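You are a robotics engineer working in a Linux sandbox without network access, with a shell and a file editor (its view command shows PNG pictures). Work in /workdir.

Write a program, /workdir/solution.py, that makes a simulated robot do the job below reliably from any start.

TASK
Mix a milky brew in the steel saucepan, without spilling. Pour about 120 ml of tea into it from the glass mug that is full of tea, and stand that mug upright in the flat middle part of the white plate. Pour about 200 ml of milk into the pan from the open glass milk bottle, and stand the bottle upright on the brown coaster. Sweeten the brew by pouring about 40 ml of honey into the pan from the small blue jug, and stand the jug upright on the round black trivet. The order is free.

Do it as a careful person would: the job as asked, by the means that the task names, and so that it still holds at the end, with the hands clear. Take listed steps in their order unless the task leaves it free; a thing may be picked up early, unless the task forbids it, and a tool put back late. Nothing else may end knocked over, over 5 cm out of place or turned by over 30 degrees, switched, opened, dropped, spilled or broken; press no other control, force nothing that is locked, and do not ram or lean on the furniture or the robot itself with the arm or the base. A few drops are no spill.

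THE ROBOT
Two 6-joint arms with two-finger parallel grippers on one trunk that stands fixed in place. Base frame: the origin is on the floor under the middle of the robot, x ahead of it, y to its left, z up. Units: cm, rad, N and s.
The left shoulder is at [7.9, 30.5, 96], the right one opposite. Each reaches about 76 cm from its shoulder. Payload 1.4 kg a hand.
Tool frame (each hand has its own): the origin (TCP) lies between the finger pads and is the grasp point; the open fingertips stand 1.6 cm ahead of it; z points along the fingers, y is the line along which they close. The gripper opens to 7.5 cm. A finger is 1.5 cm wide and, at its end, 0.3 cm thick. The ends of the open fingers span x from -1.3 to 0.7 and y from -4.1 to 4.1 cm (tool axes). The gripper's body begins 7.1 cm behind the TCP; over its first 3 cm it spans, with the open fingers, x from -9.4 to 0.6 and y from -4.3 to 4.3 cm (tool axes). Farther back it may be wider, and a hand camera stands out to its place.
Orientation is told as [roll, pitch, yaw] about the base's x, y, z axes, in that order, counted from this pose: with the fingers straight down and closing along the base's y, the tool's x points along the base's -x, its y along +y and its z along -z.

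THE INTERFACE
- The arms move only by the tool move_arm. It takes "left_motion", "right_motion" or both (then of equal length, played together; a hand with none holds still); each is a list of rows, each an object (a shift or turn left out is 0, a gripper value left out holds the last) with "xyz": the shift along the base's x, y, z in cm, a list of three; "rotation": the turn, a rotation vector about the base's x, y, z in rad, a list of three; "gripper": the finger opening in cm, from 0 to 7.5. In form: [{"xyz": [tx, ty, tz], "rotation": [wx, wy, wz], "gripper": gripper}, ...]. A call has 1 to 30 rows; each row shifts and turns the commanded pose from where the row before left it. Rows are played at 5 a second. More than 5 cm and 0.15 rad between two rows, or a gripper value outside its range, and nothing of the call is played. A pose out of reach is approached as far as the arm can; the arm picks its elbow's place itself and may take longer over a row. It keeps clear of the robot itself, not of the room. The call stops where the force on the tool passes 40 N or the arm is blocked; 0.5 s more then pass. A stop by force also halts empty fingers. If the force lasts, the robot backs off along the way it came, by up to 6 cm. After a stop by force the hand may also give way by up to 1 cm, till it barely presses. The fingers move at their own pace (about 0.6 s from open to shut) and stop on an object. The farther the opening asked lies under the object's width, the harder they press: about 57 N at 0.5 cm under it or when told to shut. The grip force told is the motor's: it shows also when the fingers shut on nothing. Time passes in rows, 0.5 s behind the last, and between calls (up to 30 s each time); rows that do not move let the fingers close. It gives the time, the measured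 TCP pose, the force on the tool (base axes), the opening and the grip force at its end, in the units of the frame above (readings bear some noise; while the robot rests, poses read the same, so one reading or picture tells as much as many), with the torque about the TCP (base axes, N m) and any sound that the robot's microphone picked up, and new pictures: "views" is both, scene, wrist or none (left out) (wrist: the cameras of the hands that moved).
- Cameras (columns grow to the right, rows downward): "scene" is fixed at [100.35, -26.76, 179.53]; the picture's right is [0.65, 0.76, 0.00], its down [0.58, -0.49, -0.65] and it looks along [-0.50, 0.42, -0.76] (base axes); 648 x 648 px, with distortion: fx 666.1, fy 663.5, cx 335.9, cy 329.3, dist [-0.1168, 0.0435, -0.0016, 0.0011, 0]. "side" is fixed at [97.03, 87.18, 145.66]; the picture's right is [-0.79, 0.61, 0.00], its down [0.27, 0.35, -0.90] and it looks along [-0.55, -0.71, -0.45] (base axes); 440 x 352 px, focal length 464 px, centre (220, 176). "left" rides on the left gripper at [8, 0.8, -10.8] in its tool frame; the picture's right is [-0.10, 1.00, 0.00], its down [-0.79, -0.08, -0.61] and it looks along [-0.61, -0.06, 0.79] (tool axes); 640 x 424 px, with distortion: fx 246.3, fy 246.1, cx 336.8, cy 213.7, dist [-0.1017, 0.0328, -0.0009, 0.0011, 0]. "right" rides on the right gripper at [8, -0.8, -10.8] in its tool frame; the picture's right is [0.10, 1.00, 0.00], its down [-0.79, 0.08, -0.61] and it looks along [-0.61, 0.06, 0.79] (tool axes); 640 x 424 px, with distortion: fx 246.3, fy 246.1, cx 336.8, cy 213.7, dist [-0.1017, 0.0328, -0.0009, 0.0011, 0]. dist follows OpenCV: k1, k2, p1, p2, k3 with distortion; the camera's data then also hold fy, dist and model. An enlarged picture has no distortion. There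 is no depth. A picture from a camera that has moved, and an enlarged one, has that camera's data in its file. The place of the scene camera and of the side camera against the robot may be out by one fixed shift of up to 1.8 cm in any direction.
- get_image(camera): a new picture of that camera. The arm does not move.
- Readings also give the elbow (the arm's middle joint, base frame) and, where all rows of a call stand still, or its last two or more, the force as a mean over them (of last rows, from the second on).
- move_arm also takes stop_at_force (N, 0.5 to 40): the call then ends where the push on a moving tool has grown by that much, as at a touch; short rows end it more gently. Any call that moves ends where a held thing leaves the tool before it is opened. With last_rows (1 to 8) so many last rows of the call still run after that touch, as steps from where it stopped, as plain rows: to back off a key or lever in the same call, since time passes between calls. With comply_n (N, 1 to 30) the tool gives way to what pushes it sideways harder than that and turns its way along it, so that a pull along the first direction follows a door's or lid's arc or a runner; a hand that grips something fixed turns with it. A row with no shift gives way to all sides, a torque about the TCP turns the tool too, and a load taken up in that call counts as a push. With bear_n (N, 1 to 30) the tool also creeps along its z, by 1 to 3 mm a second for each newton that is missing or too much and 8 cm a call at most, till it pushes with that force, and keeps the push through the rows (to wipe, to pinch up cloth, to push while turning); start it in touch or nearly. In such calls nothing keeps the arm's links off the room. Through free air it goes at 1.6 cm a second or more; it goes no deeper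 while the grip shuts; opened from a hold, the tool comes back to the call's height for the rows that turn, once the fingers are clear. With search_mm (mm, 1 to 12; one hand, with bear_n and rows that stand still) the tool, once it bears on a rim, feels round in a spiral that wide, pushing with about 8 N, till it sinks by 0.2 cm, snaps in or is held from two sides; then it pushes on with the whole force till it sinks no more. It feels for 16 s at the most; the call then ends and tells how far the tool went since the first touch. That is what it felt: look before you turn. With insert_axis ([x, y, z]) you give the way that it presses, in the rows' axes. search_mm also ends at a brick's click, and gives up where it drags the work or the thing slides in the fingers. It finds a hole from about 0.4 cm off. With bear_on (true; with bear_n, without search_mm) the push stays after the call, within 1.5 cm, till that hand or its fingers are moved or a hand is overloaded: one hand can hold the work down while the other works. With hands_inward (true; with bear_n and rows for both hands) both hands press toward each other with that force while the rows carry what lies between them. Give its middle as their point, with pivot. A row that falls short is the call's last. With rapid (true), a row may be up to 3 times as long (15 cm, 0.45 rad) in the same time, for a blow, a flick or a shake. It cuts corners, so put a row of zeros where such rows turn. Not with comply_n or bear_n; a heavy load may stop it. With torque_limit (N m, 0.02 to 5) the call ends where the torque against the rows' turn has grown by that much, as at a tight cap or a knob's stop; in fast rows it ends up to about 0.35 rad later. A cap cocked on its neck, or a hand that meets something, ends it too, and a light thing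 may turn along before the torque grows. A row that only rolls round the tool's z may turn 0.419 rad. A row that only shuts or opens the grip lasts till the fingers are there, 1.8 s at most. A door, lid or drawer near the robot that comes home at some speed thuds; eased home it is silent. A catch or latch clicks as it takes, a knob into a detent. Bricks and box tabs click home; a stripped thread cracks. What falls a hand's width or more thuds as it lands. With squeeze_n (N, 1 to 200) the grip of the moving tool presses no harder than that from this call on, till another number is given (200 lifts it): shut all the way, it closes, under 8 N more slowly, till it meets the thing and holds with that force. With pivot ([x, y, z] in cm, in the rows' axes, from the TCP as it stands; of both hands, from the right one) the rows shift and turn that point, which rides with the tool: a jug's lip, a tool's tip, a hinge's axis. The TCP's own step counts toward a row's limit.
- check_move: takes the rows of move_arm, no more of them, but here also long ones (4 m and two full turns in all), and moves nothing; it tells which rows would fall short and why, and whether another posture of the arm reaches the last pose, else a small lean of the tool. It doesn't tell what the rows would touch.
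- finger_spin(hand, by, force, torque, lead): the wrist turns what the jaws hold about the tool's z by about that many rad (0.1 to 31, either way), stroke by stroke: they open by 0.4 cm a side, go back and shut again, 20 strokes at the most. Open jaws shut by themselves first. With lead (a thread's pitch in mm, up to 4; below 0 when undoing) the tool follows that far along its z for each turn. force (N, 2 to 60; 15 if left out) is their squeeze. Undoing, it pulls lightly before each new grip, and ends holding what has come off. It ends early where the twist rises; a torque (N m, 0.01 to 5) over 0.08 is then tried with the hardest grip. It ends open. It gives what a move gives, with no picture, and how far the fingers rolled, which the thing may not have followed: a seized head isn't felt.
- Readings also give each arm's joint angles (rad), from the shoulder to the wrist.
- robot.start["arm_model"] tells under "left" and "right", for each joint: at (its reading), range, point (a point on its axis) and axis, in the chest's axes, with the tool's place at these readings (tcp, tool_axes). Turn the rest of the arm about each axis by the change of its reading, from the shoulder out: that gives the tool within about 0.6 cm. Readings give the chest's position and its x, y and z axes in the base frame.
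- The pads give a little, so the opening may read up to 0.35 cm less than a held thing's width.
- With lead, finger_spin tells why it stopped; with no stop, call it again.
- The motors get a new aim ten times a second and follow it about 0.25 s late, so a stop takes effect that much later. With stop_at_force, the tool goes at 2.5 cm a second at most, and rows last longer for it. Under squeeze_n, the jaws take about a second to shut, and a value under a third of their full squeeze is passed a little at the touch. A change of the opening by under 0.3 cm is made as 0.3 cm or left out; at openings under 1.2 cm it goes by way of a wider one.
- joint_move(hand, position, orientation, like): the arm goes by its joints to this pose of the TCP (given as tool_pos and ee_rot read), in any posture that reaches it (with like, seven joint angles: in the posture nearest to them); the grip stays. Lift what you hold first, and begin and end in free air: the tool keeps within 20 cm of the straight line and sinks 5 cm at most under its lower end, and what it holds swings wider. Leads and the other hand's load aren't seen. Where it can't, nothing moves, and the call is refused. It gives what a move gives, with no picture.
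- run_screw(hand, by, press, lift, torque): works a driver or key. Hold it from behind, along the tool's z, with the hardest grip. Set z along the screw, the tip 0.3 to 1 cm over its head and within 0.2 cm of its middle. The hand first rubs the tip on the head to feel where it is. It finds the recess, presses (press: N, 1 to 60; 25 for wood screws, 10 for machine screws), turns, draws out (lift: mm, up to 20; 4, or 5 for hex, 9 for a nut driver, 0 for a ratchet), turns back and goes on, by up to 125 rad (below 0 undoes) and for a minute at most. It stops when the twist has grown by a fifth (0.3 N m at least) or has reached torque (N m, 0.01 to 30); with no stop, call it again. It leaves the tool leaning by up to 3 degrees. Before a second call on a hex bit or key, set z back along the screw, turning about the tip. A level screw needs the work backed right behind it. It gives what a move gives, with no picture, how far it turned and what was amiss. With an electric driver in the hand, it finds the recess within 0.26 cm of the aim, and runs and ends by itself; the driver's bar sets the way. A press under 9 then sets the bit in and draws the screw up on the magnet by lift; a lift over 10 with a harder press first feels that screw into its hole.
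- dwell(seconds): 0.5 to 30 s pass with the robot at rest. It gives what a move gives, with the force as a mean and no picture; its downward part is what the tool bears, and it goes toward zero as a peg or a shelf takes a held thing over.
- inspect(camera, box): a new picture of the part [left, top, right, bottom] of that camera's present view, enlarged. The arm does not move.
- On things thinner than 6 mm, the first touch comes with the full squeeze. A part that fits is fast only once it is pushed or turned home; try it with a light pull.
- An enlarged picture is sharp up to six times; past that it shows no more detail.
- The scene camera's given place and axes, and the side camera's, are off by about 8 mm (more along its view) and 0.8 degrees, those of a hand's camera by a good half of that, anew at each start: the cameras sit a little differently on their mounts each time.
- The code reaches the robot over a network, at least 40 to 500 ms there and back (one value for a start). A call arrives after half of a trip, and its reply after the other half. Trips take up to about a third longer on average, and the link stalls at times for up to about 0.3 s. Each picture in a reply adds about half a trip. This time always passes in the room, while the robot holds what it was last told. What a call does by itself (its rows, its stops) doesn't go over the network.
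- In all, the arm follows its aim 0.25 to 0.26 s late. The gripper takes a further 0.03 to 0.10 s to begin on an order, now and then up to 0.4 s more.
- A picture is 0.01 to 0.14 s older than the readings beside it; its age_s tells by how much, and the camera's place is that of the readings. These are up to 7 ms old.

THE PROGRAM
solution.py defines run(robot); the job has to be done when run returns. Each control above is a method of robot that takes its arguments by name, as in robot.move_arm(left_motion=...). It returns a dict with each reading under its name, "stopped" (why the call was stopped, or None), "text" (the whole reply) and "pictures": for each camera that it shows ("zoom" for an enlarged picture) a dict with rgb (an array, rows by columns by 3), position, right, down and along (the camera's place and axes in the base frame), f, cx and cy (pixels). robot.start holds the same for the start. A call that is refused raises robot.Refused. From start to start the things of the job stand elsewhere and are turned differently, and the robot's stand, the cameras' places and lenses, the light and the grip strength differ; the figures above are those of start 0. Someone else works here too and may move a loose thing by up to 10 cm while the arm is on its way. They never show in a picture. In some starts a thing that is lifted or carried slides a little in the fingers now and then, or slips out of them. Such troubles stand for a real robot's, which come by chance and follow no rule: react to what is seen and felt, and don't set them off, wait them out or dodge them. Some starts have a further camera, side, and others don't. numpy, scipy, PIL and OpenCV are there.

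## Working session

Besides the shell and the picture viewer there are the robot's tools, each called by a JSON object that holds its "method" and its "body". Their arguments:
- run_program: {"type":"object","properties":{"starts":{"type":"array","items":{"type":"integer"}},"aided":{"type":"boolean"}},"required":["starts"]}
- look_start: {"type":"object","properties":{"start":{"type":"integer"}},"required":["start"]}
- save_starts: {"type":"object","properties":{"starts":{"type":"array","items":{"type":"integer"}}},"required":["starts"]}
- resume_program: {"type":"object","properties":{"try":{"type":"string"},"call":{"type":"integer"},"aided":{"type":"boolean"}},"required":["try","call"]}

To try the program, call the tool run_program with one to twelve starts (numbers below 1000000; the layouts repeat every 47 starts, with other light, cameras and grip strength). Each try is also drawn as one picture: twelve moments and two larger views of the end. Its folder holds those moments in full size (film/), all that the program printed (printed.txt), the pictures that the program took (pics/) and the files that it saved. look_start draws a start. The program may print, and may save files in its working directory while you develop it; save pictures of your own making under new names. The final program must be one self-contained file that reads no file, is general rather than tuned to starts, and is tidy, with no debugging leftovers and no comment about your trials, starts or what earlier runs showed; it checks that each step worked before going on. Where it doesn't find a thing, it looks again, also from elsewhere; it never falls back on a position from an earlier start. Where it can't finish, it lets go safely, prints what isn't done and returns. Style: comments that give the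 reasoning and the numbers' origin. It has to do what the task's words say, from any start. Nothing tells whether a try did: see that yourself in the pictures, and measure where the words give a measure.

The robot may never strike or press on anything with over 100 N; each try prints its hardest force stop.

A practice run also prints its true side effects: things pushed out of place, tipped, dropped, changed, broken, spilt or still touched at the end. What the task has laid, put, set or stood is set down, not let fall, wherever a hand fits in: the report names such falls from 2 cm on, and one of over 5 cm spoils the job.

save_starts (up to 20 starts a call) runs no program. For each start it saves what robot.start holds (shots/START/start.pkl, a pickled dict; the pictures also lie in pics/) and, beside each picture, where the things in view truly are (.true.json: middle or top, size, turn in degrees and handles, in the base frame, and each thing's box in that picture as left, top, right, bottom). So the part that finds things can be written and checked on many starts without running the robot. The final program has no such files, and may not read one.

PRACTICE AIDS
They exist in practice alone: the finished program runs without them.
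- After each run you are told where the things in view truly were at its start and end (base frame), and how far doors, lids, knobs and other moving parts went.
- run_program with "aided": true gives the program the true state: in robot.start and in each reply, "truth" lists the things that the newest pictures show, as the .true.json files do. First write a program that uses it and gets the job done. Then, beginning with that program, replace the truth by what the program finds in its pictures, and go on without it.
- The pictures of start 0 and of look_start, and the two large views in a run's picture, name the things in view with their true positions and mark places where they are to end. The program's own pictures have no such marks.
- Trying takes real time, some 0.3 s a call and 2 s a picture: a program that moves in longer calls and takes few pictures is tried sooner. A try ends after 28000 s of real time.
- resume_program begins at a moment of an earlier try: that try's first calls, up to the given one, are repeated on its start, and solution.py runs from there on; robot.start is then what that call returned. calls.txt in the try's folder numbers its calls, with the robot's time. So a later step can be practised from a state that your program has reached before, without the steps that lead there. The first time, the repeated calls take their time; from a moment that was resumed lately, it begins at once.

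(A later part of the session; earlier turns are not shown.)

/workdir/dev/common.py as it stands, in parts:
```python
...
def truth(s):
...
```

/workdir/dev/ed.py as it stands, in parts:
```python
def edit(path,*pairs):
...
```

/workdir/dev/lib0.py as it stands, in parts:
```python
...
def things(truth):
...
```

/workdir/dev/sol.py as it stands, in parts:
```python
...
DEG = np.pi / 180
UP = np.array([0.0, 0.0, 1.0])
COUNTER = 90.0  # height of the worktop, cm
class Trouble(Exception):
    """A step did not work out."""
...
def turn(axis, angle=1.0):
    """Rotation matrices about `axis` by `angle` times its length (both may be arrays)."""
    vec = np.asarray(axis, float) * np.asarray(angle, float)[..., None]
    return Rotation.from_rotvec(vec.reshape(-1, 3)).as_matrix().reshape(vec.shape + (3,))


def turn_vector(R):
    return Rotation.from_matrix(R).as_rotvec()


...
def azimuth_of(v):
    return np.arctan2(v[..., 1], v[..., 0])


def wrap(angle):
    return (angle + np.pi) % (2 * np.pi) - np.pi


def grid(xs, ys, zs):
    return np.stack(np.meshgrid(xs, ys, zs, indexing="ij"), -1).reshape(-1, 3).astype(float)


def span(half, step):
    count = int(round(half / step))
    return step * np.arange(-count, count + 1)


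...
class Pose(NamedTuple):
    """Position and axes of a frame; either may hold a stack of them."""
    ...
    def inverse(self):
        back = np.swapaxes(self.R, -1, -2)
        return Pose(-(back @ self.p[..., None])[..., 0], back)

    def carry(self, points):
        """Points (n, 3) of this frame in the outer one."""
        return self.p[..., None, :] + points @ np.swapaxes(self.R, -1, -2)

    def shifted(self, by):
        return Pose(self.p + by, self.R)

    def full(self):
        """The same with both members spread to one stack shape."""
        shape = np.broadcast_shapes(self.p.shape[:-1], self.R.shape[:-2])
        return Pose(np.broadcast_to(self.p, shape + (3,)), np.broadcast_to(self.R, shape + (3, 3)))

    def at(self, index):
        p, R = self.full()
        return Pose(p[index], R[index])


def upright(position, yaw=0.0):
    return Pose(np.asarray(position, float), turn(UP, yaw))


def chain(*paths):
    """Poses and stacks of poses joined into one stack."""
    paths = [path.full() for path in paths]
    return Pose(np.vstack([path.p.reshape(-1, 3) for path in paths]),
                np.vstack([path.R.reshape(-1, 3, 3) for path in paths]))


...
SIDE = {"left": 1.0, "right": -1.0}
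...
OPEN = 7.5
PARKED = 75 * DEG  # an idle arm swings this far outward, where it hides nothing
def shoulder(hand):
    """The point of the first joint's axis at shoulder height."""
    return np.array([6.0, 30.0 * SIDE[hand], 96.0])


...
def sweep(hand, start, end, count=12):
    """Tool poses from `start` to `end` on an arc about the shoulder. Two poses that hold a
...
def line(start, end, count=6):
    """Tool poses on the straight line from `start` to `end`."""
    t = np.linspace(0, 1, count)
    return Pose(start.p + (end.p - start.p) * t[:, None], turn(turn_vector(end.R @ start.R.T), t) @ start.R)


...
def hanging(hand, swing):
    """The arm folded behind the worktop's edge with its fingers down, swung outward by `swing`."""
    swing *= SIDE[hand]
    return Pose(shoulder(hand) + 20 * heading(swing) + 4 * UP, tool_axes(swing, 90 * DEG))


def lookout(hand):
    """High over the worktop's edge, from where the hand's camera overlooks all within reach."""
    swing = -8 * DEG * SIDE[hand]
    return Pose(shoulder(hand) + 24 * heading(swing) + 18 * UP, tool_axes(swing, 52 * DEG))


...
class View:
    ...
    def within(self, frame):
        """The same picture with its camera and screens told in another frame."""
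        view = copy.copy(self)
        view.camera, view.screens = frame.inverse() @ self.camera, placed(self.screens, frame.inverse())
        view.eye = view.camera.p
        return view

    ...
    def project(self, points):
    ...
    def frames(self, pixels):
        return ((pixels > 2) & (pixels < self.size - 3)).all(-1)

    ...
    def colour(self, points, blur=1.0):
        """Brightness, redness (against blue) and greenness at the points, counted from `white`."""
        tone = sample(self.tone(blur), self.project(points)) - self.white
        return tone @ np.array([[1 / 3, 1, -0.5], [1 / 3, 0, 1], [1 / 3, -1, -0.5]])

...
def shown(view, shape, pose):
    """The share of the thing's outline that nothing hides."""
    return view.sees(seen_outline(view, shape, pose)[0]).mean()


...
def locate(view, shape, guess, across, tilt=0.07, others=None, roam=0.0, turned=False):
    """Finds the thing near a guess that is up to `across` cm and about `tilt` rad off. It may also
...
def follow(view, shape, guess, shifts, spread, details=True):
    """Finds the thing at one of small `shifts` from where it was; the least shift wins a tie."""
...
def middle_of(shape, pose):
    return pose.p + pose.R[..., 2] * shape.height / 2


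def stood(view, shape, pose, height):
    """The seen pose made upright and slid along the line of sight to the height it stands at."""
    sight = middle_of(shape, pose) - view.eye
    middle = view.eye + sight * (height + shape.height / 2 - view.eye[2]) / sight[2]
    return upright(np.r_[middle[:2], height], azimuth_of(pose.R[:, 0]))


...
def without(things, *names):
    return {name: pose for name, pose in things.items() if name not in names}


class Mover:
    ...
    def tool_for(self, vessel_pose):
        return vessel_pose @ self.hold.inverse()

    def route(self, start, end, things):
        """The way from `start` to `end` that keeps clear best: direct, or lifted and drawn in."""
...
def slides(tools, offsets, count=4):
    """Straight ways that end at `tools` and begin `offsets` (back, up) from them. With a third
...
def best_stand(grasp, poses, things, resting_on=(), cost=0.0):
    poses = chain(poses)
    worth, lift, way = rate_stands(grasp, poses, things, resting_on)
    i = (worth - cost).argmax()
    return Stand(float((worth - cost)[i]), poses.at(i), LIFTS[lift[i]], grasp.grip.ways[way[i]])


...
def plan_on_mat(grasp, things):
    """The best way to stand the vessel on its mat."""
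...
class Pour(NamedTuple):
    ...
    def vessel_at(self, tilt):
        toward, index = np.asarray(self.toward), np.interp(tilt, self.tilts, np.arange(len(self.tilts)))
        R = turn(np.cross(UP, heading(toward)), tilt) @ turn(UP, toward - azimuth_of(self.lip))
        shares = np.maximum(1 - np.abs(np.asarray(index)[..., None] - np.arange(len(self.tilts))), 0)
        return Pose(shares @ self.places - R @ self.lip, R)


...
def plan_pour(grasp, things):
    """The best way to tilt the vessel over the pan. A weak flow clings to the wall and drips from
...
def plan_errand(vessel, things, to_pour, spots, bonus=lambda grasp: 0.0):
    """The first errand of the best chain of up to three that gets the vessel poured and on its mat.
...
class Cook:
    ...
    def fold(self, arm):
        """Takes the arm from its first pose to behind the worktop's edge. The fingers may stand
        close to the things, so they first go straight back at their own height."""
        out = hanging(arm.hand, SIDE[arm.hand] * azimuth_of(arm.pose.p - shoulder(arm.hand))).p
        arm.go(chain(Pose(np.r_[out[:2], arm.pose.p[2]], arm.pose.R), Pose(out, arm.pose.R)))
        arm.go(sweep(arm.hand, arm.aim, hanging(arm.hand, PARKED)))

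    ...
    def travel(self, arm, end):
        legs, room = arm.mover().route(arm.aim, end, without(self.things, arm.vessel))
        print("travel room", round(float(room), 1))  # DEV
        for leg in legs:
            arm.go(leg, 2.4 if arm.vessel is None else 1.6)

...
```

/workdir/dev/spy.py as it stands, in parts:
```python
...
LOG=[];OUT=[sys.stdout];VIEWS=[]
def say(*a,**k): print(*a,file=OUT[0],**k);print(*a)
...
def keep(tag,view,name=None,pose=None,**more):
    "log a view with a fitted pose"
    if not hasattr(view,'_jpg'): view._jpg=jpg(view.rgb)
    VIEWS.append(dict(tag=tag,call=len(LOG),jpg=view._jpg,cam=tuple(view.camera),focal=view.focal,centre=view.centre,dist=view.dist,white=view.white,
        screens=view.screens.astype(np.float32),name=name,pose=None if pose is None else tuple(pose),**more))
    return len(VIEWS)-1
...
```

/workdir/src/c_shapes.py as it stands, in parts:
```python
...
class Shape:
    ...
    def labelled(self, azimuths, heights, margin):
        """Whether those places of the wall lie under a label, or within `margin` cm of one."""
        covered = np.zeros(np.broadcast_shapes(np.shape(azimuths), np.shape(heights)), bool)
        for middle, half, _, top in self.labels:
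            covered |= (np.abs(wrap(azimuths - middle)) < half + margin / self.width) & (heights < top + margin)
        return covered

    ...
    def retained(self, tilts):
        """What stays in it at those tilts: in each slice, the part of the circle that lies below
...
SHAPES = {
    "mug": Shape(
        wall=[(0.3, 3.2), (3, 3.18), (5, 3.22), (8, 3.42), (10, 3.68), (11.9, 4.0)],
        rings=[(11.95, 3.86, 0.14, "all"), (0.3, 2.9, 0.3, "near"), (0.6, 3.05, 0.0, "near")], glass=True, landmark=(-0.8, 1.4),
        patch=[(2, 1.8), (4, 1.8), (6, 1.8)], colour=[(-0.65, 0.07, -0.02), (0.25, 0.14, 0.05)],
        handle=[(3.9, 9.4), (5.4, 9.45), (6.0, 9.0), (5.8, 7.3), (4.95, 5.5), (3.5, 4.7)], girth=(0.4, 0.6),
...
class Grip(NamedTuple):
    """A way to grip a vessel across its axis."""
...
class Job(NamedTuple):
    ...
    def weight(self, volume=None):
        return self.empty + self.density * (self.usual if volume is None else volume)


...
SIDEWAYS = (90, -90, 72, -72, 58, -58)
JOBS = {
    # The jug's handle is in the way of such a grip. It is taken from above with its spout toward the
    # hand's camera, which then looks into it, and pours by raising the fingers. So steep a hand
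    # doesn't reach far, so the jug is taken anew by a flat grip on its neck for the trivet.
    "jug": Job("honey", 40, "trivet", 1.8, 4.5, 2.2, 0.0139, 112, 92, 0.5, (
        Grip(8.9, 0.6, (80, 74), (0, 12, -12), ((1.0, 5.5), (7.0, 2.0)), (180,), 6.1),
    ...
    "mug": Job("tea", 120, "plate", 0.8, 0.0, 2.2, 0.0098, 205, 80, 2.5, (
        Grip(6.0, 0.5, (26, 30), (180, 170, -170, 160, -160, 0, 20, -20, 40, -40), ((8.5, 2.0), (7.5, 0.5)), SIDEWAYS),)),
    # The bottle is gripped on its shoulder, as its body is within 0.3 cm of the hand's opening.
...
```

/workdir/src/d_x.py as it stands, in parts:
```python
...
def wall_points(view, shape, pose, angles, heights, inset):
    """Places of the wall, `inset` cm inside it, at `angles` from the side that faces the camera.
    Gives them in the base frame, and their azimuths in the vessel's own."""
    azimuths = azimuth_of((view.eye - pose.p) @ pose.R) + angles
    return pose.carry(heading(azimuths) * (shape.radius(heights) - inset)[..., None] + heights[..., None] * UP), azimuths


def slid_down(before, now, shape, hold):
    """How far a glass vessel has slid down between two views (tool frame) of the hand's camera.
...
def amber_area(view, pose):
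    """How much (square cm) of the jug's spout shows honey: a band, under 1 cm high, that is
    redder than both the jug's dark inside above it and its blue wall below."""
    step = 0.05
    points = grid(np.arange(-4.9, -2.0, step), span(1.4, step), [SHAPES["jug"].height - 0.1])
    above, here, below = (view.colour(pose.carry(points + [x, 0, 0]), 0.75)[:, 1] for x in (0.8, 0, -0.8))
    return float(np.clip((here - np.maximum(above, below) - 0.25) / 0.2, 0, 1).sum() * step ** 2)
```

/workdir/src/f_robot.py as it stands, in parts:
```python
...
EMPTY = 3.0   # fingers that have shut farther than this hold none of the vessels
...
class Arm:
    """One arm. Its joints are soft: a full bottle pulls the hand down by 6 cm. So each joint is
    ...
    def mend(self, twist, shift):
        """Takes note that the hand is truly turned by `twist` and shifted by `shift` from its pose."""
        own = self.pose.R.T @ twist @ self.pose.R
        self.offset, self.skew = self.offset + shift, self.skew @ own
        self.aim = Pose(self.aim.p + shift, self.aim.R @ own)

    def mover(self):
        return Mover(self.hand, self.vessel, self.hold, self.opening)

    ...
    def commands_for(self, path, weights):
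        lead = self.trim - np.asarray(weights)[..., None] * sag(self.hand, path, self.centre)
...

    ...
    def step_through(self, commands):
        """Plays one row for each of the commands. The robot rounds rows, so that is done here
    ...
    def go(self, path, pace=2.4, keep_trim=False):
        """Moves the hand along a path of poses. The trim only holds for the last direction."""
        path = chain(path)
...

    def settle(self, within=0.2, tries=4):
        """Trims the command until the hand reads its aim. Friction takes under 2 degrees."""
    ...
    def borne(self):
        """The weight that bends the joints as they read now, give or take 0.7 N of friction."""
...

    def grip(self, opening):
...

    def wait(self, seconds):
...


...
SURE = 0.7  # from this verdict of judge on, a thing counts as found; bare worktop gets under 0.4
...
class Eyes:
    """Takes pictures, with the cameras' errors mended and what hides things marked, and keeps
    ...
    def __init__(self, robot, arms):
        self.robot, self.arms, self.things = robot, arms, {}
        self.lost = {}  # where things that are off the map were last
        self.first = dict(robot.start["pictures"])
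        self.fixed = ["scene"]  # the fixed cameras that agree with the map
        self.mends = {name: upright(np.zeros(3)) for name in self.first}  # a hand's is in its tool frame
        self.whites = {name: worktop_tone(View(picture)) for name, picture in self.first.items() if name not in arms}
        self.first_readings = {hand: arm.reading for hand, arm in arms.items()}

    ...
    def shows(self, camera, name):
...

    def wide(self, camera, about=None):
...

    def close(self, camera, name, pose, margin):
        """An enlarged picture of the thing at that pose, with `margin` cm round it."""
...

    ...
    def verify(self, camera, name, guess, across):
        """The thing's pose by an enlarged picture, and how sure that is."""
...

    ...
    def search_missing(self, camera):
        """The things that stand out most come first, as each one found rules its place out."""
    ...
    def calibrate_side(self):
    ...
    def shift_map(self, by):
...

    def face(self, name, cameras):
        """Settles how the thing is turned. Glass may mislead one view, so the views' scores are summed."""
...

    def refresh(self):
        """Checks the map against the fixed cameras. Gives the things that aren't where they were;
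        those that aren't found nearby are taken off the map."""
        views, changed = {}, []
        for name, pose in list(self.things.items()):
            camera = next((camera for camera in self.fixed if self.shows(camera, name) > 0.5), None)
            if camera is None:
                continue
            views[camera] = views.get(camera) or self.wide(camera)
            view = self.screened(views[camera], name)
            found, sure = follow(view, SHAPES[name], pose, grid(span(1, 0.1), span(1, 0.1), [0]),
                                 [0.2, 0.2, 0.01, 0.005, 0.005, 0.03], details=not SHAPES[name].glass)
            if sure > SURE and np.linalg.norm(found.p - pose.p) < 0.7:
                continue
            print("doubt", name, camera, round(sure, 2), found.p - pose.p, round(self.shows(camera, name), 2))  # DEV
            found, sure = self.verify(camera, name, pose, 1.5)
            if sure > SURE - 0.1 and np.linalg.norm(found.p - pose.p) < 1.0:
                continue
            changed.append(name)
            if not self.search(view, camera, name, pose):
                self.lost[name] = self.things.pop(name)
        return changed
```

View /workdir/viz/m.png

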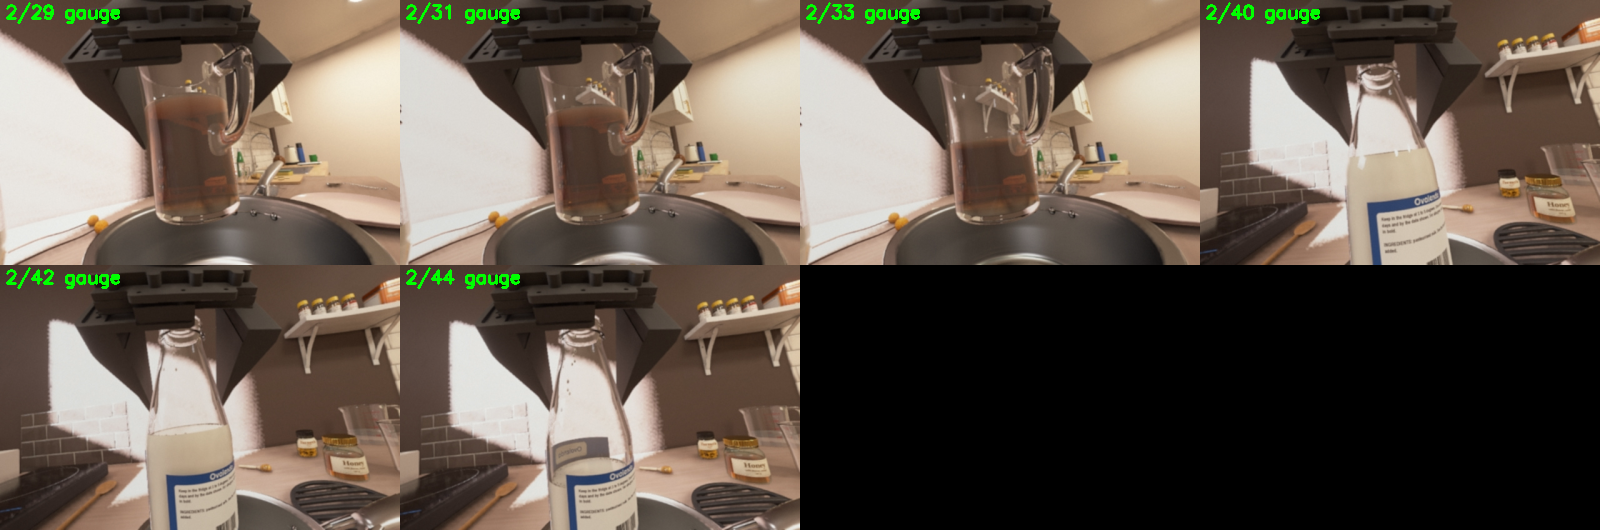

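```bash
cd /workdir/src; cat > g_cook.py <<'E'


# ---------------------------------------------------------------- the job

CLOSE_SURE = 0.4  # SURE for a hand's camera at close range, where glass shows few edges
ATTEMPTS = 24     # errands in all; five do when nothing goes wrong


class Cook:
    def __init__(self, robot):
        self.arms = {hand: Arm(robot, hand) for hand in SIDE}
        self.eyes = Eyes(robot, self.arms)
        self.things = self.eyes.things
        self.first_places = {}
        self.full, self.left = {}, {}  # what each vessel held before its pour, and holds now, ml
        self.poured = set()
        self.failures = []  # grasps that went wrong
        self.errand = self.stand = self.shut = None

    # ------------------------------------------------------------ getting about

    def fold(self, arm):
        """Takes the arm from its first pose to behind the worktop's edge. The fingers may stand
        close to the things, so they first go straight back at their own height."""
        out = hanging(arm.hand, SIDE[arm.hand] * azimuth_of(arm.pose.p - shoulder(arm.hand))).p
        arm.go(chain(Pose(np.r_[out[:2], arm.pose.p[2]], arm.pose.R), Pose(out, arm.pose.R)))
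        arm.go(sweep(arm.hand, arm.aim, hanging(arm.hand, PARKED)))

    def travel(self, arm, end, watch=True):
        """Goes to that pose, and checks after each leg that no one has moved anything."""
        legs, room = arm.mover().route(arm.aim, end, without(self.things, arm.vessel))
        print("travel room", round(float(room), 1), len(legs))  # DEV
        for leg in legs:
            arm.go(leg, 2.4 if arm.vessel is None else 1.6)
            moved = watch and self.eyes.refresh()
            if moved:
                raise Trouble(f"not where it was: {', '.join(moved)}")

    def park(self, arm):
        if np.linalg.norm(arm.aim.p - hanging(arm.hand, PARKED).p) > 8:
            self.travel(arm, lookout(arm.hand), watch=False)
            arm.go(sweep(arm.hand, arm.aim, hanging(arm.hand, PARKED)))

    def survey(self):
        """Completes the map, and brings it and all cameras into line with the arms' readings."""
        eyes = self.eyes
        eyes.search_missing("scene")
        for arm in self.arms.values():
            arm.go(sweep(arm.hand, arm.aim, lookout(arm.hand)))
        shifts = [shift for shift in map(eyes.calibrate_hand, self.arms.values()) if shift is not None]
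        if shifts:
            eyes.shift_map(-np.mean(shifts, 0) * [1, 1, 0])
        eyes.calibrate_side()
        for camera in eyes.fixed + list(SIDE):
            eyes.search_missing(camera)
        for name in self.things:
            if not SHAPES[name].flat and name not in eyes.settled:
                eyes.face(name, ["scene", *SIDE])
        for arm in self.arms.values():
            self.park(arm)
        self.first_places = {**self.things, **self.first_places}

    # ------------------------------------------------------------ taking

    def aim_at(self, arm, name):
        """Finds the vessel from where the hand will come at it. It stands upright where the map has
        it, so what the hand's camera sees otherwise is the error of the arm's reading."""
        shape, pose = SHAPES[name], self.things[name]
        view = self.eyes.close(arm.hand, name, pose, 2.5)
        found, sure = locate(view, shape, pose, 2.5, 0.03 if name == "mug" else 0.05)
        keep("aim", view, name, found, sure=sure)  # DEV
        print("aim", found.p - pose.p, found.R[:2, 2] / DEG, wrap(azimuth_of(found.R[:, 0]) - azimuth_of(pose.R[:, 0])) / DEG, round(sure, 2))  # DEV
        if sure < CLOSE_SURE:
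            raise Trouble(f"the {arm.hand} hand doesn't see the {name} before it")
        twist = turn(np.cross(found.R[:, 2], UP))
        arm.mend(twist, pose.p - arm.pose.p - twist @ (found.p - arm.pose.p))

    def home_in(self, arm, name):
        """The same from nearer by, for the shift alone."""
        shape, pose = SHAPES[name], self.things[name]
        view = self.eyes.close(arm.hand, name, pose, 0.8)
        found, sure = follow(view, shape, pose, grid(*[span(0.6, 0.1)] * 3), [0.3] * 3 + [0.01, 0.01, 0.05])
        keep("home", view, name, found, sure=sure)  # DEV
        print("home", found.p - pose.p, found.R[:2, 2] / DEG, round(sure, 2))  # DEV
        if sure < CLOSE_SURE:
            raise Trouble(f"the {arm.hand} hand has lost sight of the {name}")
        arm.mend(np.eye(3), middle_of(shape, pose) - middle_of(shape, found))

    def take(self, grasp):
        arm, name, shape = self.arms[grasp.hand], grasp.vessel, SHAPES[grasp.vessel]
        self.eyes.settled.discard(name)
        self.stand = stand = best_stand(grasp, self.things[name], self.things, [JOBS[name].mat])
        goal = grasp.mover().tool_for(stand.pose)
        away = slides(goal, stand.way).at(0).p - goal.p
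        self.travel(arm, goal.shifted(away))
        arm.settle(0.4)
        self.aim_at(arm, name)
        for share in (0.8, 0.4, 0.0):
            arm.go(goal.shifted(share * away), 1.0, keep_trim=True)
            arm.settle()
            self.home_in(arm, name)
        arm.go(goal, 1.0, keep_trim=True)
        arm.settle()
        self.shut_on(arm, grasp)
        arm.weight = JOBS[name].weight(self.left.get(name))
        arm.go(arm.aim, 0.8)
        arm.go(slides(arm.aim, stand.lift).at(slice(None, None, -1)), 0.8)
        self.see_hold(arm)

    def shut_on(self, arm, grasp):
        """Shuts the fingers. Their opening tells whether they hold the vessel where they should."""
        name, shape = grasp.vessel, SHAPES[grasp.vessel]
        arm.grip(0)
        print("shut", name, arm.opening)  # DEV
        if name == "jug" and grasp.grip.pours and 6.17 < arm.opening < 7:
            # The fingertips are on the belly, where the jug would swing between them.
            arm.grip(OPEN)
            arm.go(arm.aim.shifted(0.45 * UP), 0.5, keep_trim=True)
            arm.settle(0.1)
            arm.grip(0)
            print("shut again", name, arm.opening)  # DEV
        if abs(arm.opening - grasp.grip.width) > 0.7:
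            raise Trouble(f"the fingers shut to {arm.opening} cm on the {name}")
        hold = arm.pose.inverse() @ self.things.pop(name)
        axis = hold.p + grasp.grip.height * hold.R[:, 2]
        arm.vessel, arm.hold = name, hold.shifted(-axis * [0, 1, 0])  # the pads have centred it
        arm.centre = arm.hold.carry(shape.centre[None])[0]
        self.shut = self.eyes.wide(arm.hand, name).within(arm.pose), arm.hold
        keep("shut", self.shut[0], name, arm.hold, w=arm.opening)  # DEV

    def see_hold(self, arm):
        """Takes note of how the vessel has slid in the fingers. Gives the picture."""
        name, shape, view = arm.vessel, SHAPES[arm.vessel], self.eyes.wide(arm.hand, arm.vessel)
        before, hold = self.shut
        if shape.glass:
            slide = slid_down(before, view.within(arm.pose), shape, hold)
            arm.hold = hold.shifted(-slide * hold.R[:, 2])
            print("hold", name, round(slide, 2), np.round(slid_down.dev, 2), arm.opening)  # DEV
        else:
            load = arm.load()
            found, sure = follow(view, shape, load, grid([0], [0], span(1, 0.1)) @ load.R.T, [0.2] * 3 + [0.03] * 3)
            if sure > SURE:
                arm.hold = arm.pose.inverse() @ found
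            print("hold", name, arm.hold.p - hold.p, turn_vector(arm.hold.R @ hold.R.T) / DEG, round(sure, 2), arm.opening)  # DEV
        keep("hold", view, name, arm.load(), w=arm.opening, tool=tuple(arm.pose), t=arm.time)  # DEV
        return view

    def sight_load(self, arm):
        """Mends the arm's reading by where a fixed camera sees the held vessel among the things."""
        shape, load = SHAPES[arm.vessel], arm.load()
        for camera in self.eyes.fixed:
            if shown(self.eyes.expected(camera, arm.vessel), shape, load) > 0.4:
                view = self.eyes.close(camera, arm.vessel, load, 3)
                found, sure = locate(view, shape, load, 2.0, 0.04)
                shift = stood(view, shape, found, load.p[2]).p - upright(middle_of(shape, load) - shape.height / 2 * UP).p
                keep("load " + camera, view, arm.vessel, found, sure=sure, load=tuple(load))  # DEV
                print("load", camera, shift, found.R[:2, 2] / DEG, load.R[:2, 2] / DEG, round(sure, 2))  # DEV
                if sure > SURE - 0.15:
                    aim = arm.aim
                    arm.mend(np.eye(3), shift * [1, 1, 0])
                    arm.go(aim, 0.8)
                    return

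    # ------------------------------------------------------------ pouring

    def pour(self, arm):
        name = arm.vessel
        self.see_hold(arm)
        pour = plan_pour(self.errand.grasp._replace(hold=arm.hold), self.things)
        print("pour", name, round(pour.worth, 2))  # DEV
        if pour.worth < 0:
            self.errand = self.errand._replace(pours=False, rest_at=self.stand.pose)
            raise Trouble(f"held like this, the {name} can't be tilted over the pan")
        self.travel(arm, arm.mover().tool_for(pour.vessel_at(pour.tilts[0])))
        arm.settle(0.4)
        self.see_hold(arm)
        self.sight_load(arm)
        (self.pour_by_level if SHAPES[name].glass else self.pour_honey)(arm, pour)
        self.poured.add(name)

    def lean(self, arm, pour, start, end):
        """Tilts the vessel at leisure, within the range in which nothing runs out."""
        arm.go(arm.mover().tool_for(pour.vessel_at(np.linspace(start, end, 9))), 1.8)
        arm.settle(0.3)

    def tip(self, arm, pour, tilts, volume):
        """Tilts the vessel to each of `tilts`, one a row, while it empties down to `volume`."""
        path = arm.mover().tool_for(pour.vessel_at(np.asarray(tilts)))
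        weights = np.linspace(arm.weight, JOBS[arm.vessel].weight(volume), len(tilts))
        arm.aim, arm.weight = path.at(-1), weights[-1]
        arm.step_through(arm.commands_for(path, weights))

    def gauge(self, arm, expected, doubt):
        """What the upright vessel holds, ml, given what it should hold and how doubtful that is."""
        arm.wait(1.0)
        view = self.see_hold(arm)
        volume = liquid_volume(view, SHAPES[arm.vessel], arm.load(), expected, doubt)
        keep("gauge", view, arm.vessel, arm.load(), expected=expected, doubt=doubt, volume=volume)  # DEV
        print("gauge", arm.vessel, round(expected), volume and round(volume))  # DEV
        return volume

    def pour_by_level(self, arm, pour):
        """Pours in portions. The vessel's shape tells the tilt that leaves a given amount in it, but
        the hand's true tilt is some degrees off, and a degree is 7 ml of tea or 16 ml of milk. So a
        little over half is poured first, and the level after it tells how far off the tilt is."""
        name, shape, job = arm.vessel, SHAPES[arm.vessel], JOBS[arm.vessel]
        tilts = np.arange(110, 30, -0.5) * DEG
        stays = shape.retained(tilts)
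        ready, rate, bias = {"mug": (42, 1.5, 0.0), "bottle": (72, 0.8, 2.0)}[name] * np.array(DEG)
        held = self.left.get(name, job.usual)
        self.left[name] = self.gauge(arm, held, 0.2 * job.usual) or held
        goal = self.full.setdefault(name, self.left[name]) - job.millilitres
        for _ in range(5):
            held = self.left[name]
            if held - goal < 0.05 * job.millilitres:
                break
            expected = max(goal + 0.03 * (held - goal), held - 0.55 * job.millilitres if held - goal > 0.8 * job.millilitres else 0)
            top = min(np.interp(expected, stays, tilts) + bias, (job.steepest + 6) * DEG)
            self.lean(arm, pour, pour.tilts[0], ready)
            self.see_hold(arm)  # DEV
            self.left[name] = expected
            # A brisk tilt makes a stream that leaves the lip instead of running down the wall.
            self.tip(arm, pour, np.r_[np.linspace(ready, top - 10 * rate, 4)[1:], top - rate * np.arange(10)[::-1], top, top], expected)
            print("top", name, round(top / DEG, 1), "read", round(np.arccos(arm.load().R[2, 2]) / DEG, 1))  # DEV
            self.tip(arm, pour, top - np.array([4, 11, 18, 25, 30, 33]) * DEG, expected)
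            self.lean(arm, pour, top - 33 * DEG, pour.tilts[0])
            self.left[name] = self.gauge(arm, expected, 0.3 * job.millilitres) or expected
            arm.weight = job.weight(self.left[name])
            bias = top - np.interp(self.left[name], stays, tilts) + 2 * DEG * (held - self.left[name] < 5)
        say(name, round(self.full[name]), "->", round(self.full[name] - self.left[name]), "bias", round(bias / DEG, 1), end="; ")  # DEV

    def pour_honey(self, arm, pour):
        """The jug hides its level, so it is tilted until honey shows in its spout. The first 3 degrees
        beyond that bring the honey to the lip, and each further one pours 2.5 ml."""
        name, job = arm.vessel, JOBS[arm.vessel]
        if name not in self.full:
            self.lean(arm, pour, pour.tilts[0], 55 * DEG)
            areas, tilts = [0.0], [55 * DEG]
            while areas[-1] < 0.3 and tilts[-1] < 78 * DEG:
                tilts.append(tilts[-1] + 2 * DEG)
                self.tip(arm, pour, [tilts[-1]] * 3, job.usual)
                areas.append(amber_area(self.see_hold(arm), arm.load()))
                print("amber", round(tilts[-1] / DEG), round(np.arccos(arm.load().R[2, 2]) / DEG, 1), round(areas[-1], 2))  # DEV
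            onset = np.interp(0.3, areas[-2:], tilts[-2:])
            self.full[name], self.honey_top = job.usual, onset + (3 + job.millilitres / 2.5) * DEG
            start = tilts[-1]
        else:
            start = 55 * DEG
            self.lean(arm, pour, pour.tilts[0], start)
        top, self.left[name] = self.honey_top, job.usual - job.millilitres
        self.tip(arm, pour, np.linspace(start, top, 10)[1:], job.usual - job.millilitres / 2)
        for _ in range(2):
            arm.wait(1.5)
            self.see_hold(arm)
            self.tip(arm, pour, [top] * 3, self.left[name])
        print("top jug", round(top / DEG, 1), "read", round(np.arccos(arm.load().R[2, 2]) / DEG, 1))  # DEV
        say("jug top", round(top / DEG, 1), end="; ")  # DEV
        self.tip(arm, pour, top - np.arange(1, 7) * 4 * DEG, self.left[name])
        arm.wait(2.0)  # the last thread of honey breaks off
        self.lean(arm, pour, top - 24 * DEG, pour.tilts[0])

    # ------------------------------------------------------------ putting down

    def put(self, arm):
        name, job, rest_at = arm.vessel, JOBS[arm.vessel], self.errand.rest_at
        self.see_hold(arm)
        grasp = self.errand.grasp._replace(hold=arm.hold)
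        self.stand = stand = plan_on_mat(grasp, self.things) if rest_at is None else best_stand(grasp, rest_at, self.things)
        print("put", name, stand.pose.p, round(stand.worth, 2))  # DEV
        self.travel(arm, slides(grasp.mover().tool_for(stand.pose), stand.lift).at(0))
        arm.settle(0.4)
        self.see_hold(arm)
        self.sight_load(arm)
        goal = arm.mover().tool_for(stand.pose)
        arm.go(chain(slides(goal, stand.lift).at(slice(1, -1)), goal.shifted(0.8 * UP)), 0.8)
        arm.settle(0.25)
        # The hand stops making up for the weight as it sinks, so whatever is below takes it over.
        path, weights = line(arm.aim, goal.shifted(-0.7 * UP), 10), np.linspace(1.3, 0, 10).clip(0, 1) * arm.weight
        arm.aim, arm.weight = path.at(-1), 0.0
        arm.step_through(arm.commands_for(path, weights))
        load = arm.load()
        print("down", load.p - stand.pose.p, load.R[:2, 2] / DEG, round(arm.borne(), 1))  # DEV
        if abs(load.p[2] - stand.pose.p[2]) > 1.5:
            arm.weight = job.weight(self.left.get(name))
            raise Trouble(f"the {name} came down {load.p[2] - stand.pose.p[2]:.1f} cm off the height of its place")
        arm.go(arm.pose, 0.5)
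        self.things[name] = upright(np.r_[load.p[:2], stand.pose.p[2]], azimuth_of(load.R[:, 0]))
        arm.vessel = None
        self.withdraw(arm)
        self.eyes.confirm(name)
        if self.on_mat(name):
            self.eyes.settled.add(name)

    def withdraw(self, arm):
        """Opens the hand, draws it off the way that was planned for this grip, and parks the arm."""
        arm.weight = 0.0
        arm.grip(OPEN)
        arm.go(slides(arm.aim, self.stand.way).at(slice(None, None, -1)), 1.0)
        self.park(arm)

    # ------------------------------------------------------------ the course of the job

    def on_mat(self, name):
        job = JOBS[name]
        return (name in self.things and job.mat in self.things
                and np.hypot(*(self.things[name].p - self.things[job.mat].p)[:2]) < job.leeway + 2.0)

    def unfinished(self):
        return [name for name in JOBS if name not in self.poured or not self.on_mat(name)]

    def preference(self, grasp):
        """What counts for a grasp besides room: that it hasn't failed, and shows the liquid's level."""
        failed = sum(other.hand == grasp.hand and np.allclose(other.hold.R, grasp.hold.R) for other in self.failures)
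        shape, eye = SHAPES[grasp.vessel], grasp.hold.inverse().carry(np.array([[8, 0.8 * SIDE[grasp.hand], -10.8]]))[0]
        bare = np.mean(~shape.labelled(azimuth_of(eye) + span(55 * DEG, 5 * DEG), 5.0, 0.3))
        return -0.3 * failed - (0.0 if grasp.vessel in self.poured else 4 * max(0.2 - bare, 0))

    def choose(self):
        """The next errand: in the order of JOBS, unless a vessel is hemmed in and another isn't."""
        # The strip of worktop that the jug first stands in is bare, and so are the vessels' first places.
        spots = [pose.p * [1, 1, 0] + COUNTER * UP for name, pose in self.first_places.items() if name in JOBS]
        errands = []
        for name in self.unfinished():
            if {name, "pan", JOBS[name].mat} <= set(self.things):
                strip = self.first_places.get("jug", self.things[name]).p + grid([0], span(24, 6), [0])
                errands.append(plan_errand(name, self.things, name not in self.poured, np.vstack([strip, *spots]), self.preference))
                e = errands[-1]  # DEV
                print("errand", name, round(e.worth, 2), e.grasp.hand, e.grasp.grip.height, e.pours, e.rest_at and e.rest_at.p)  # DEV
                if errands[-1].worth > 0.6:
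                    break
        return max((errand for errand in errands if errand.worth > -0.3), key=lambda errand: errand.worth, default=None)

    def recover(self):
        """After trouble: a vessel still held is brought upright; empty hands go back and look anew."""
        arm = self.arms[self.errand.grasp.hand]
        if arm.vessel and arm.opening > EMPTY:
            load = arm.load()
            level = Pose(load.p, turn(turn_vector(Rotation.align_vectors([UP], [load.R[:, 2]])[0].as_matrix())) @ load.R)
            arm.go(line(arm.aim, Pose(arm.pose.p + 2 * UP, arm.mover().tool_for(level).R)), 1.6)
            for camera in self.eyes.fixed:
                self.eyes.search_missing(camera)
            return
        if arm.vessel:
            self.eyes.lost[arm.vessel], arm.vessel = arm.load(), None
        self.failures.append(self.errand.grasp)
        self.withdraw(arm)
        self.eyes.refresh()
        self.survey()

    def work(self):
        for arm in self.arms.values():
            self.fold(arm)
        self.survey()
        for _ in range(ATTEMPTS):
            try:
                arm = next((arm for arm in self.arms.values() if arm.vessel), None)
                if arm is None:
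                    self.eyes.refresh()
                    errand = self.choose()
                    if errand is None:
                        break
                    self.errand, arm = errand, self.arms[errand.grasp.hand]
                    self.take(errand.grasp)
                if self.errand.pours and arm.vessel not in self.poured:
                    self.pour(arm)
                self.put(arm)
            except Trouble as trouble:
                say(trouble)  # DEV
                self.recover()
        for name in self.unfinished():
            say("Not done:", name)  # DEV


def run(robot):
    Cook(robot).work()
E
cat >> d_x.py <<'E'


def liquid_volume(view, shape, pose, expected, doubt):
    """What an upright glass vessel holds, by the edge that its level draws on the near wall."""
    levels = np.arange(2.0, 11.5, 0.03)
    points, azimuths = wall_points(view, shape, pose, span(57 * DEG, 3 * DEG), levels[:, None], 0.25)
    bare = ~shape.labelled(azimuths, levels[:, None], 0.3) & view.frames(view.project(points))
    step = view.colour(points - 0.12 * pose.R[:, 2]) - view.colour(points + 0.12 * pose.R[:, 2])
    strength = np.tanh(step[..., 1] / 0.1) if not shape.labels else np.tanh(np.linalg.norm(step, axis=-1) / 0.1)
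    scores = (strength * bare).sum(1) / (bare.sum(1) + 3)
    volumes = shape.volume(levels)
    best = (scores - 0.1 * ((volumes - expected) / doubt) ** 2).argmax()
    return float(volumes[best]) if scores[best] > 0.3 else None
E
cd ../dev; python3 - <<'E'
from ed import edit
edit('f_robot.py',
('        self.lost = {}','        self.settled = set()  # vessels that have been seen on their mats\n        self.lost = {}'),
('''    def refresh(self):''','''    def confirm(self, name):
        """Looks at where a vessel that was just put down truly stands."""
        for camera in self.fixed:
            if self.shows(camera, name) > 0.4:
                found, sure = self.verify(camera, name, self.things[name], 2.0)
                print("confirm", name, camera, found.p - self.things[name].p, wrap(azimuth_of(found.R[:, 0]) - azimuth_of(self.things[name].R[:, 0])) / DEG, round(sure, 2))  # DEV
                if sure > SURE - 0.15:
                    self.things[name] = found
                    return

    def refresh(self):'''),
('''            if camera is None:
                continue
            views''','''            if camera is None or name in self.settled:
                continue
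            views'''))
edit('c_shapes.py',
("Grip(6.0, 0.5, (26, 30), (180, 170, -170, 160, -160, 0, 20, -20, 40, -40), ((8.5, 2.0), (7.5, 0.5)), SIDEWAYS),)),",
 "Grip(6.0, 0.5, (26, 30), (180, 170, -170, 160, -160, 0, 20, -20, 40, -40), ((8.5, 2.0), (7.5, 0.5)), SIDEWAYS, 6.9),)),"))
E
cat > p11.py <<'E'
def main(robot):
    C=Cook(robot)
    _s=C.survey
    def survey():
        _s()
        if robot.truth and not hasattr(C,'told'):
            C.told=1
            for n,p in C.things.items(): print('map',n,p.p-robot.truth[n].p,round(wrap(azimuth_of(p.R[:,0])-azimuth_of(robot.truth[n].R[:,0]))/DEG))
    C.survey=survey
    C.work()
    say('t',round(C.arms['left'].time),round(C.arms['right'].time),'calls',len(LOG))
E
./build.sh spy.py p11.py; python3 -c "import sol"; grep -n "6.5" ../src/c_shapes.py | head
```

```text
177:        handle=[(3.3, 8.25), (4.6, 8.7), (6.2, 8.1), (7.08, 6.4), (6.5, 4.5), (5.2, 3.1), (4, 2.6)], girth=(0.43, 0.62),
191:        patch=[(1.7, 5), (1.7, 6.5), (1.7, 7.7)], colour=[(-0.42, -0.12, -0.01), (0.22, 0.08, 0.04)]),
203:    width: float = 6.5  # of what lies between the pads
```

{"method": "run_program", "body": {"starts": [2,6], "aided": true}}

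```text
start 2: the program ran to its end; ended at 913 s after 555 calls; force stops 0; side effects: none; picture: runs/024_start2/film.png
truly, at the start (base frame, cm): glass mug middle [51.1, -4.1, 96.1], turned -135.0 degrees; steel saucepan middle [57.0, 6.0, 96.2], turned -90.0 degrees; white plate top [49.0, -21.0, 90.8], turned -90.0 degrees; glass milk bottle middle [65.6, 30.7, 99.4], turned 99.0 degrees; coaster top [42.4, 31.5, 90.6], turned 96.0 degrees; milk jug middle [40.2, 17.4, 95.0], turned 78.0 degrees; trivet top [70.0, -8.0, 91.8], turned -90.0 degrees; coaster middle [42.4, 31.5, 90.3], turned 96.0 degrees; white plate middle [49.0, -21.0, 91.0], turned -90.0 degrees; teaspoon middle [45.0, -50.0, 90.7], turned 0.0 degrees; top drawer unit drawer middle [59.1, 15.0, 77.9], slid to 0.0 (shut 0.0, open 47.5); tea cupboard drawer middle [59.2, -47.5, 77.9], slid to 0.0 (shut 0.0, open 47.5); tea strainer middle [66.5, -35.0, 92.4], turned 82.0 degrees; second drawer unit drawer middle [59.1, 15.0, 63.5], slid to 0.0 (shut 0.0, open 47.5)
truly, at the end (base frame, cm): glass mug middle [49.9, -22.3, 96.9], turned -55.0 degrees; steel saucepan middle [57.1, 6.0, 96.2], turned -90.0 degrees; white plate top [49.0, -21.0, 90.8], turned -90.0 degrees; glass milk bottle middle [43.2, 31.5, 100.0], turned 120.0 degrees; coaster top [42.6, 31.5, 90.6], turned 96.0 degrees; milk jug middle [71.7, -5.9, 96.8], turned 39.0 degrees; trivet top [70.0, -8.0, 91.8], turned -90.0 degrees; coaster middle [42.6, 31.5, 90.3], turned 96.0 degrees; teaspoon middle [45.0, -50.0, 90.7], turned 0.0 degrees
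truly, parts that move: top drawer unit drawer slides from 0 (shut) to 475 (open) mm: 0 at the start, 0 to 0 on the way, 0 at the end; tea cupboard drawer slides from 0 (shut) to 475 (open) mm: 0 at the start, 0 to 0 on the way, 0 at the end; second drawer unit drawer slides from 0 (shut) to 475 (open) mm: 0 at the start, 0 to 0 on the way, 0 at the end; cooktop plus key slides from 0 (shut) to 2 (open) mm: -0 at the start, -0 to -0 on the way, -0 at the end; cooktop minus key slides from 0 (shut) to 2 (open) mm: -0 at the start, -0 to -0 on the way, -0 at the end; cooktop power key slides from 0 (shut) to 2 (open) mm: -0 at the start, -0 to -0 on the way, -0 at the end
not where it was: jug
jug top 84.4; not where it was: mug
mug 204 -> 149 bias 4.3; bottle 366 -> 125 bias 20.8; t 913 476 calls 555

start 6: the program ran to its end; ended at 828 s after 514 calls; force stops 0; side effects: saucepan was pushed out of place; picture: runs/024_start6/film.png
truly, at the start (base frame, cm): glass mug middle [51.1, 5.9, 96.1], turned -135.0 degrees; steel saucepan middle [57.0, 16.0, 96.2], turned -90.0 degrees; white plate top [49.0, -11.0, 90.8], turned -90.0 degrees; glass milk bottle middle [56.1, 52.9, 99.4], turned -27.0 degrees; coaster top [43.2, 49.0, 90.6], turned 108.0 degrees; milk jug middle [39.8, 20.4, 95.0], turned 105.0 degrees; trivet top [70.0, 2.0, 91.8], turned -90.0 degrees; coaster middle [43.2, 49.0, 90.3], turned 108.0 degrees; white plate middle [49.0, -11.0, 91.0], turned -90.0 degrees; tea cupboard drawer middle [59.2, -37.5, 77.9], slid to 0.0 (shut 0.0, open 47.5); top drawer unit drawer middle [59.1, 25.0, 77.9], slid to 0.0 (shut 0.0, open 47.5); tea strainer middle [66.5, -25.0, 92.4], turned 82.0 degrees; second drawer unit drawer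 middle [59.1, 25.0, 63.5], slid to 0.0 (shut 0.0, open 47.5); ginger slice middle [69.8, -49.2, 91.7], turned -90.0 degrees; ginger slice middle [68.2, -53.7, 91.7], turned -43.0 degrees
truly, at the end (base frame, cm): glass mug middle [51.9, 1.1, 96.1], turned -61.0 degrees; steel saucepan middle [64.1, 12.5, 96.2], turned -64.0 degrees; white plate top [49.0, -11.3, 90.8], turned -91.0 degrees; glass milk bottle middle [56.1, 52.9, 99.4], turned -27.0 degrees; coaster top [43.2, 49.0, 90.6], turned 108.0 degrees; milk jug middle [39.8, 20.4, 95.0], turned 105.0 degrees; trivet top [70.0, 2.0, 91.8], turned -90.0 degrees; trivet middle [70.0, 2.0, 90.9], turned -90.0 degrees; white plate middle [49.0, -11.3, 91.0], turned -91.0 degrees; gold jar lid middle [82.0, -9.5, 99.2], turned -102.0 degrees; honey jar middle [82.0, -9.5, 94.8], turned -102.0 degrees; dried flower middle [87.7, 32.3, 90.6], turned -90.0 degrees; honey dipper middle [92.7, 10.2, 90.8], turned -132.0 degrees; tea strainer middle [66.5, -25.0, 92.4], turned 82.0 degrees; dried flower middle [94.6, 32.8, 90.6], turned -90.0 degrees; coaster middle [43.2, 49.0, 90.3], turned 108.0 degrees
truly, parts that move: tea cupboard drawer slides from 0 (shut) to 475 (open) mm: 0 at the start, 0 to 0 on the way, 0 at the end; top drawer unit drawer slides from 0 (shut) to 475 (open) mm: 0 at the start, 0 to 0 on the way, 0 at the end; second drawer unit drawer slides from 0 (shut) to 475 (open) mm: 0 at the start, 0 to 0 on the way, 0 at the end; cooktop plus key slides from 0 (shut) to 2 (open) mm: -0 at the start, -0 to -0 on the way, -0 at the end; cooktop minus key slides from 0 (shut) to 2 (open) mm: -0 at the start, -0 to -0 on the way, -0 at the end
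not where it was: pan, mug
not where it was: jug
not where it was: jug
not where it was: jug
not where it was: jug
not where it was: jug
not where it was: jug
not where it was: jug
not where it was: jug
not where it was: mug, jug
not where it was: coaster
  return _methods._mean(a, axis=axis, dtype=dtype,
  ret = um.true_divide(
the left hand doesn't see the mug before it
Traceback (most recent call last):
  File "solution.py", line 1185, in gap_between
    return b.p - a.p, turn_vector(b.R @ np.swapaxes(a.R, -1, -2))
                      ~~~~~~~~~~~^^^^^^^^^^^^^^^^^^^^^^^^^^^^^^^^
  File "solution.py", line 37, in turn_vector
    return Rotation.from_matrix(R).as_rotvec()
           ~~~~~~~~~~~~~~~~~~~~^^^
  File "scipy/spatial/transform/_rotation.pyx", line 1143, in scipy.spatial.transform._rotation.Rotation.from_matrix
ValueError: Non-positive determinant (left-handed or null coordinate frame) in rotation matrix 0: [[ 1.58e+10 -1.04e+10  1.04e+10]
 [ 3.05e+10 -2.01e+10  2.02e+10]
 [-1.05e+10  6.90e+09 -6.92e+09]].
```

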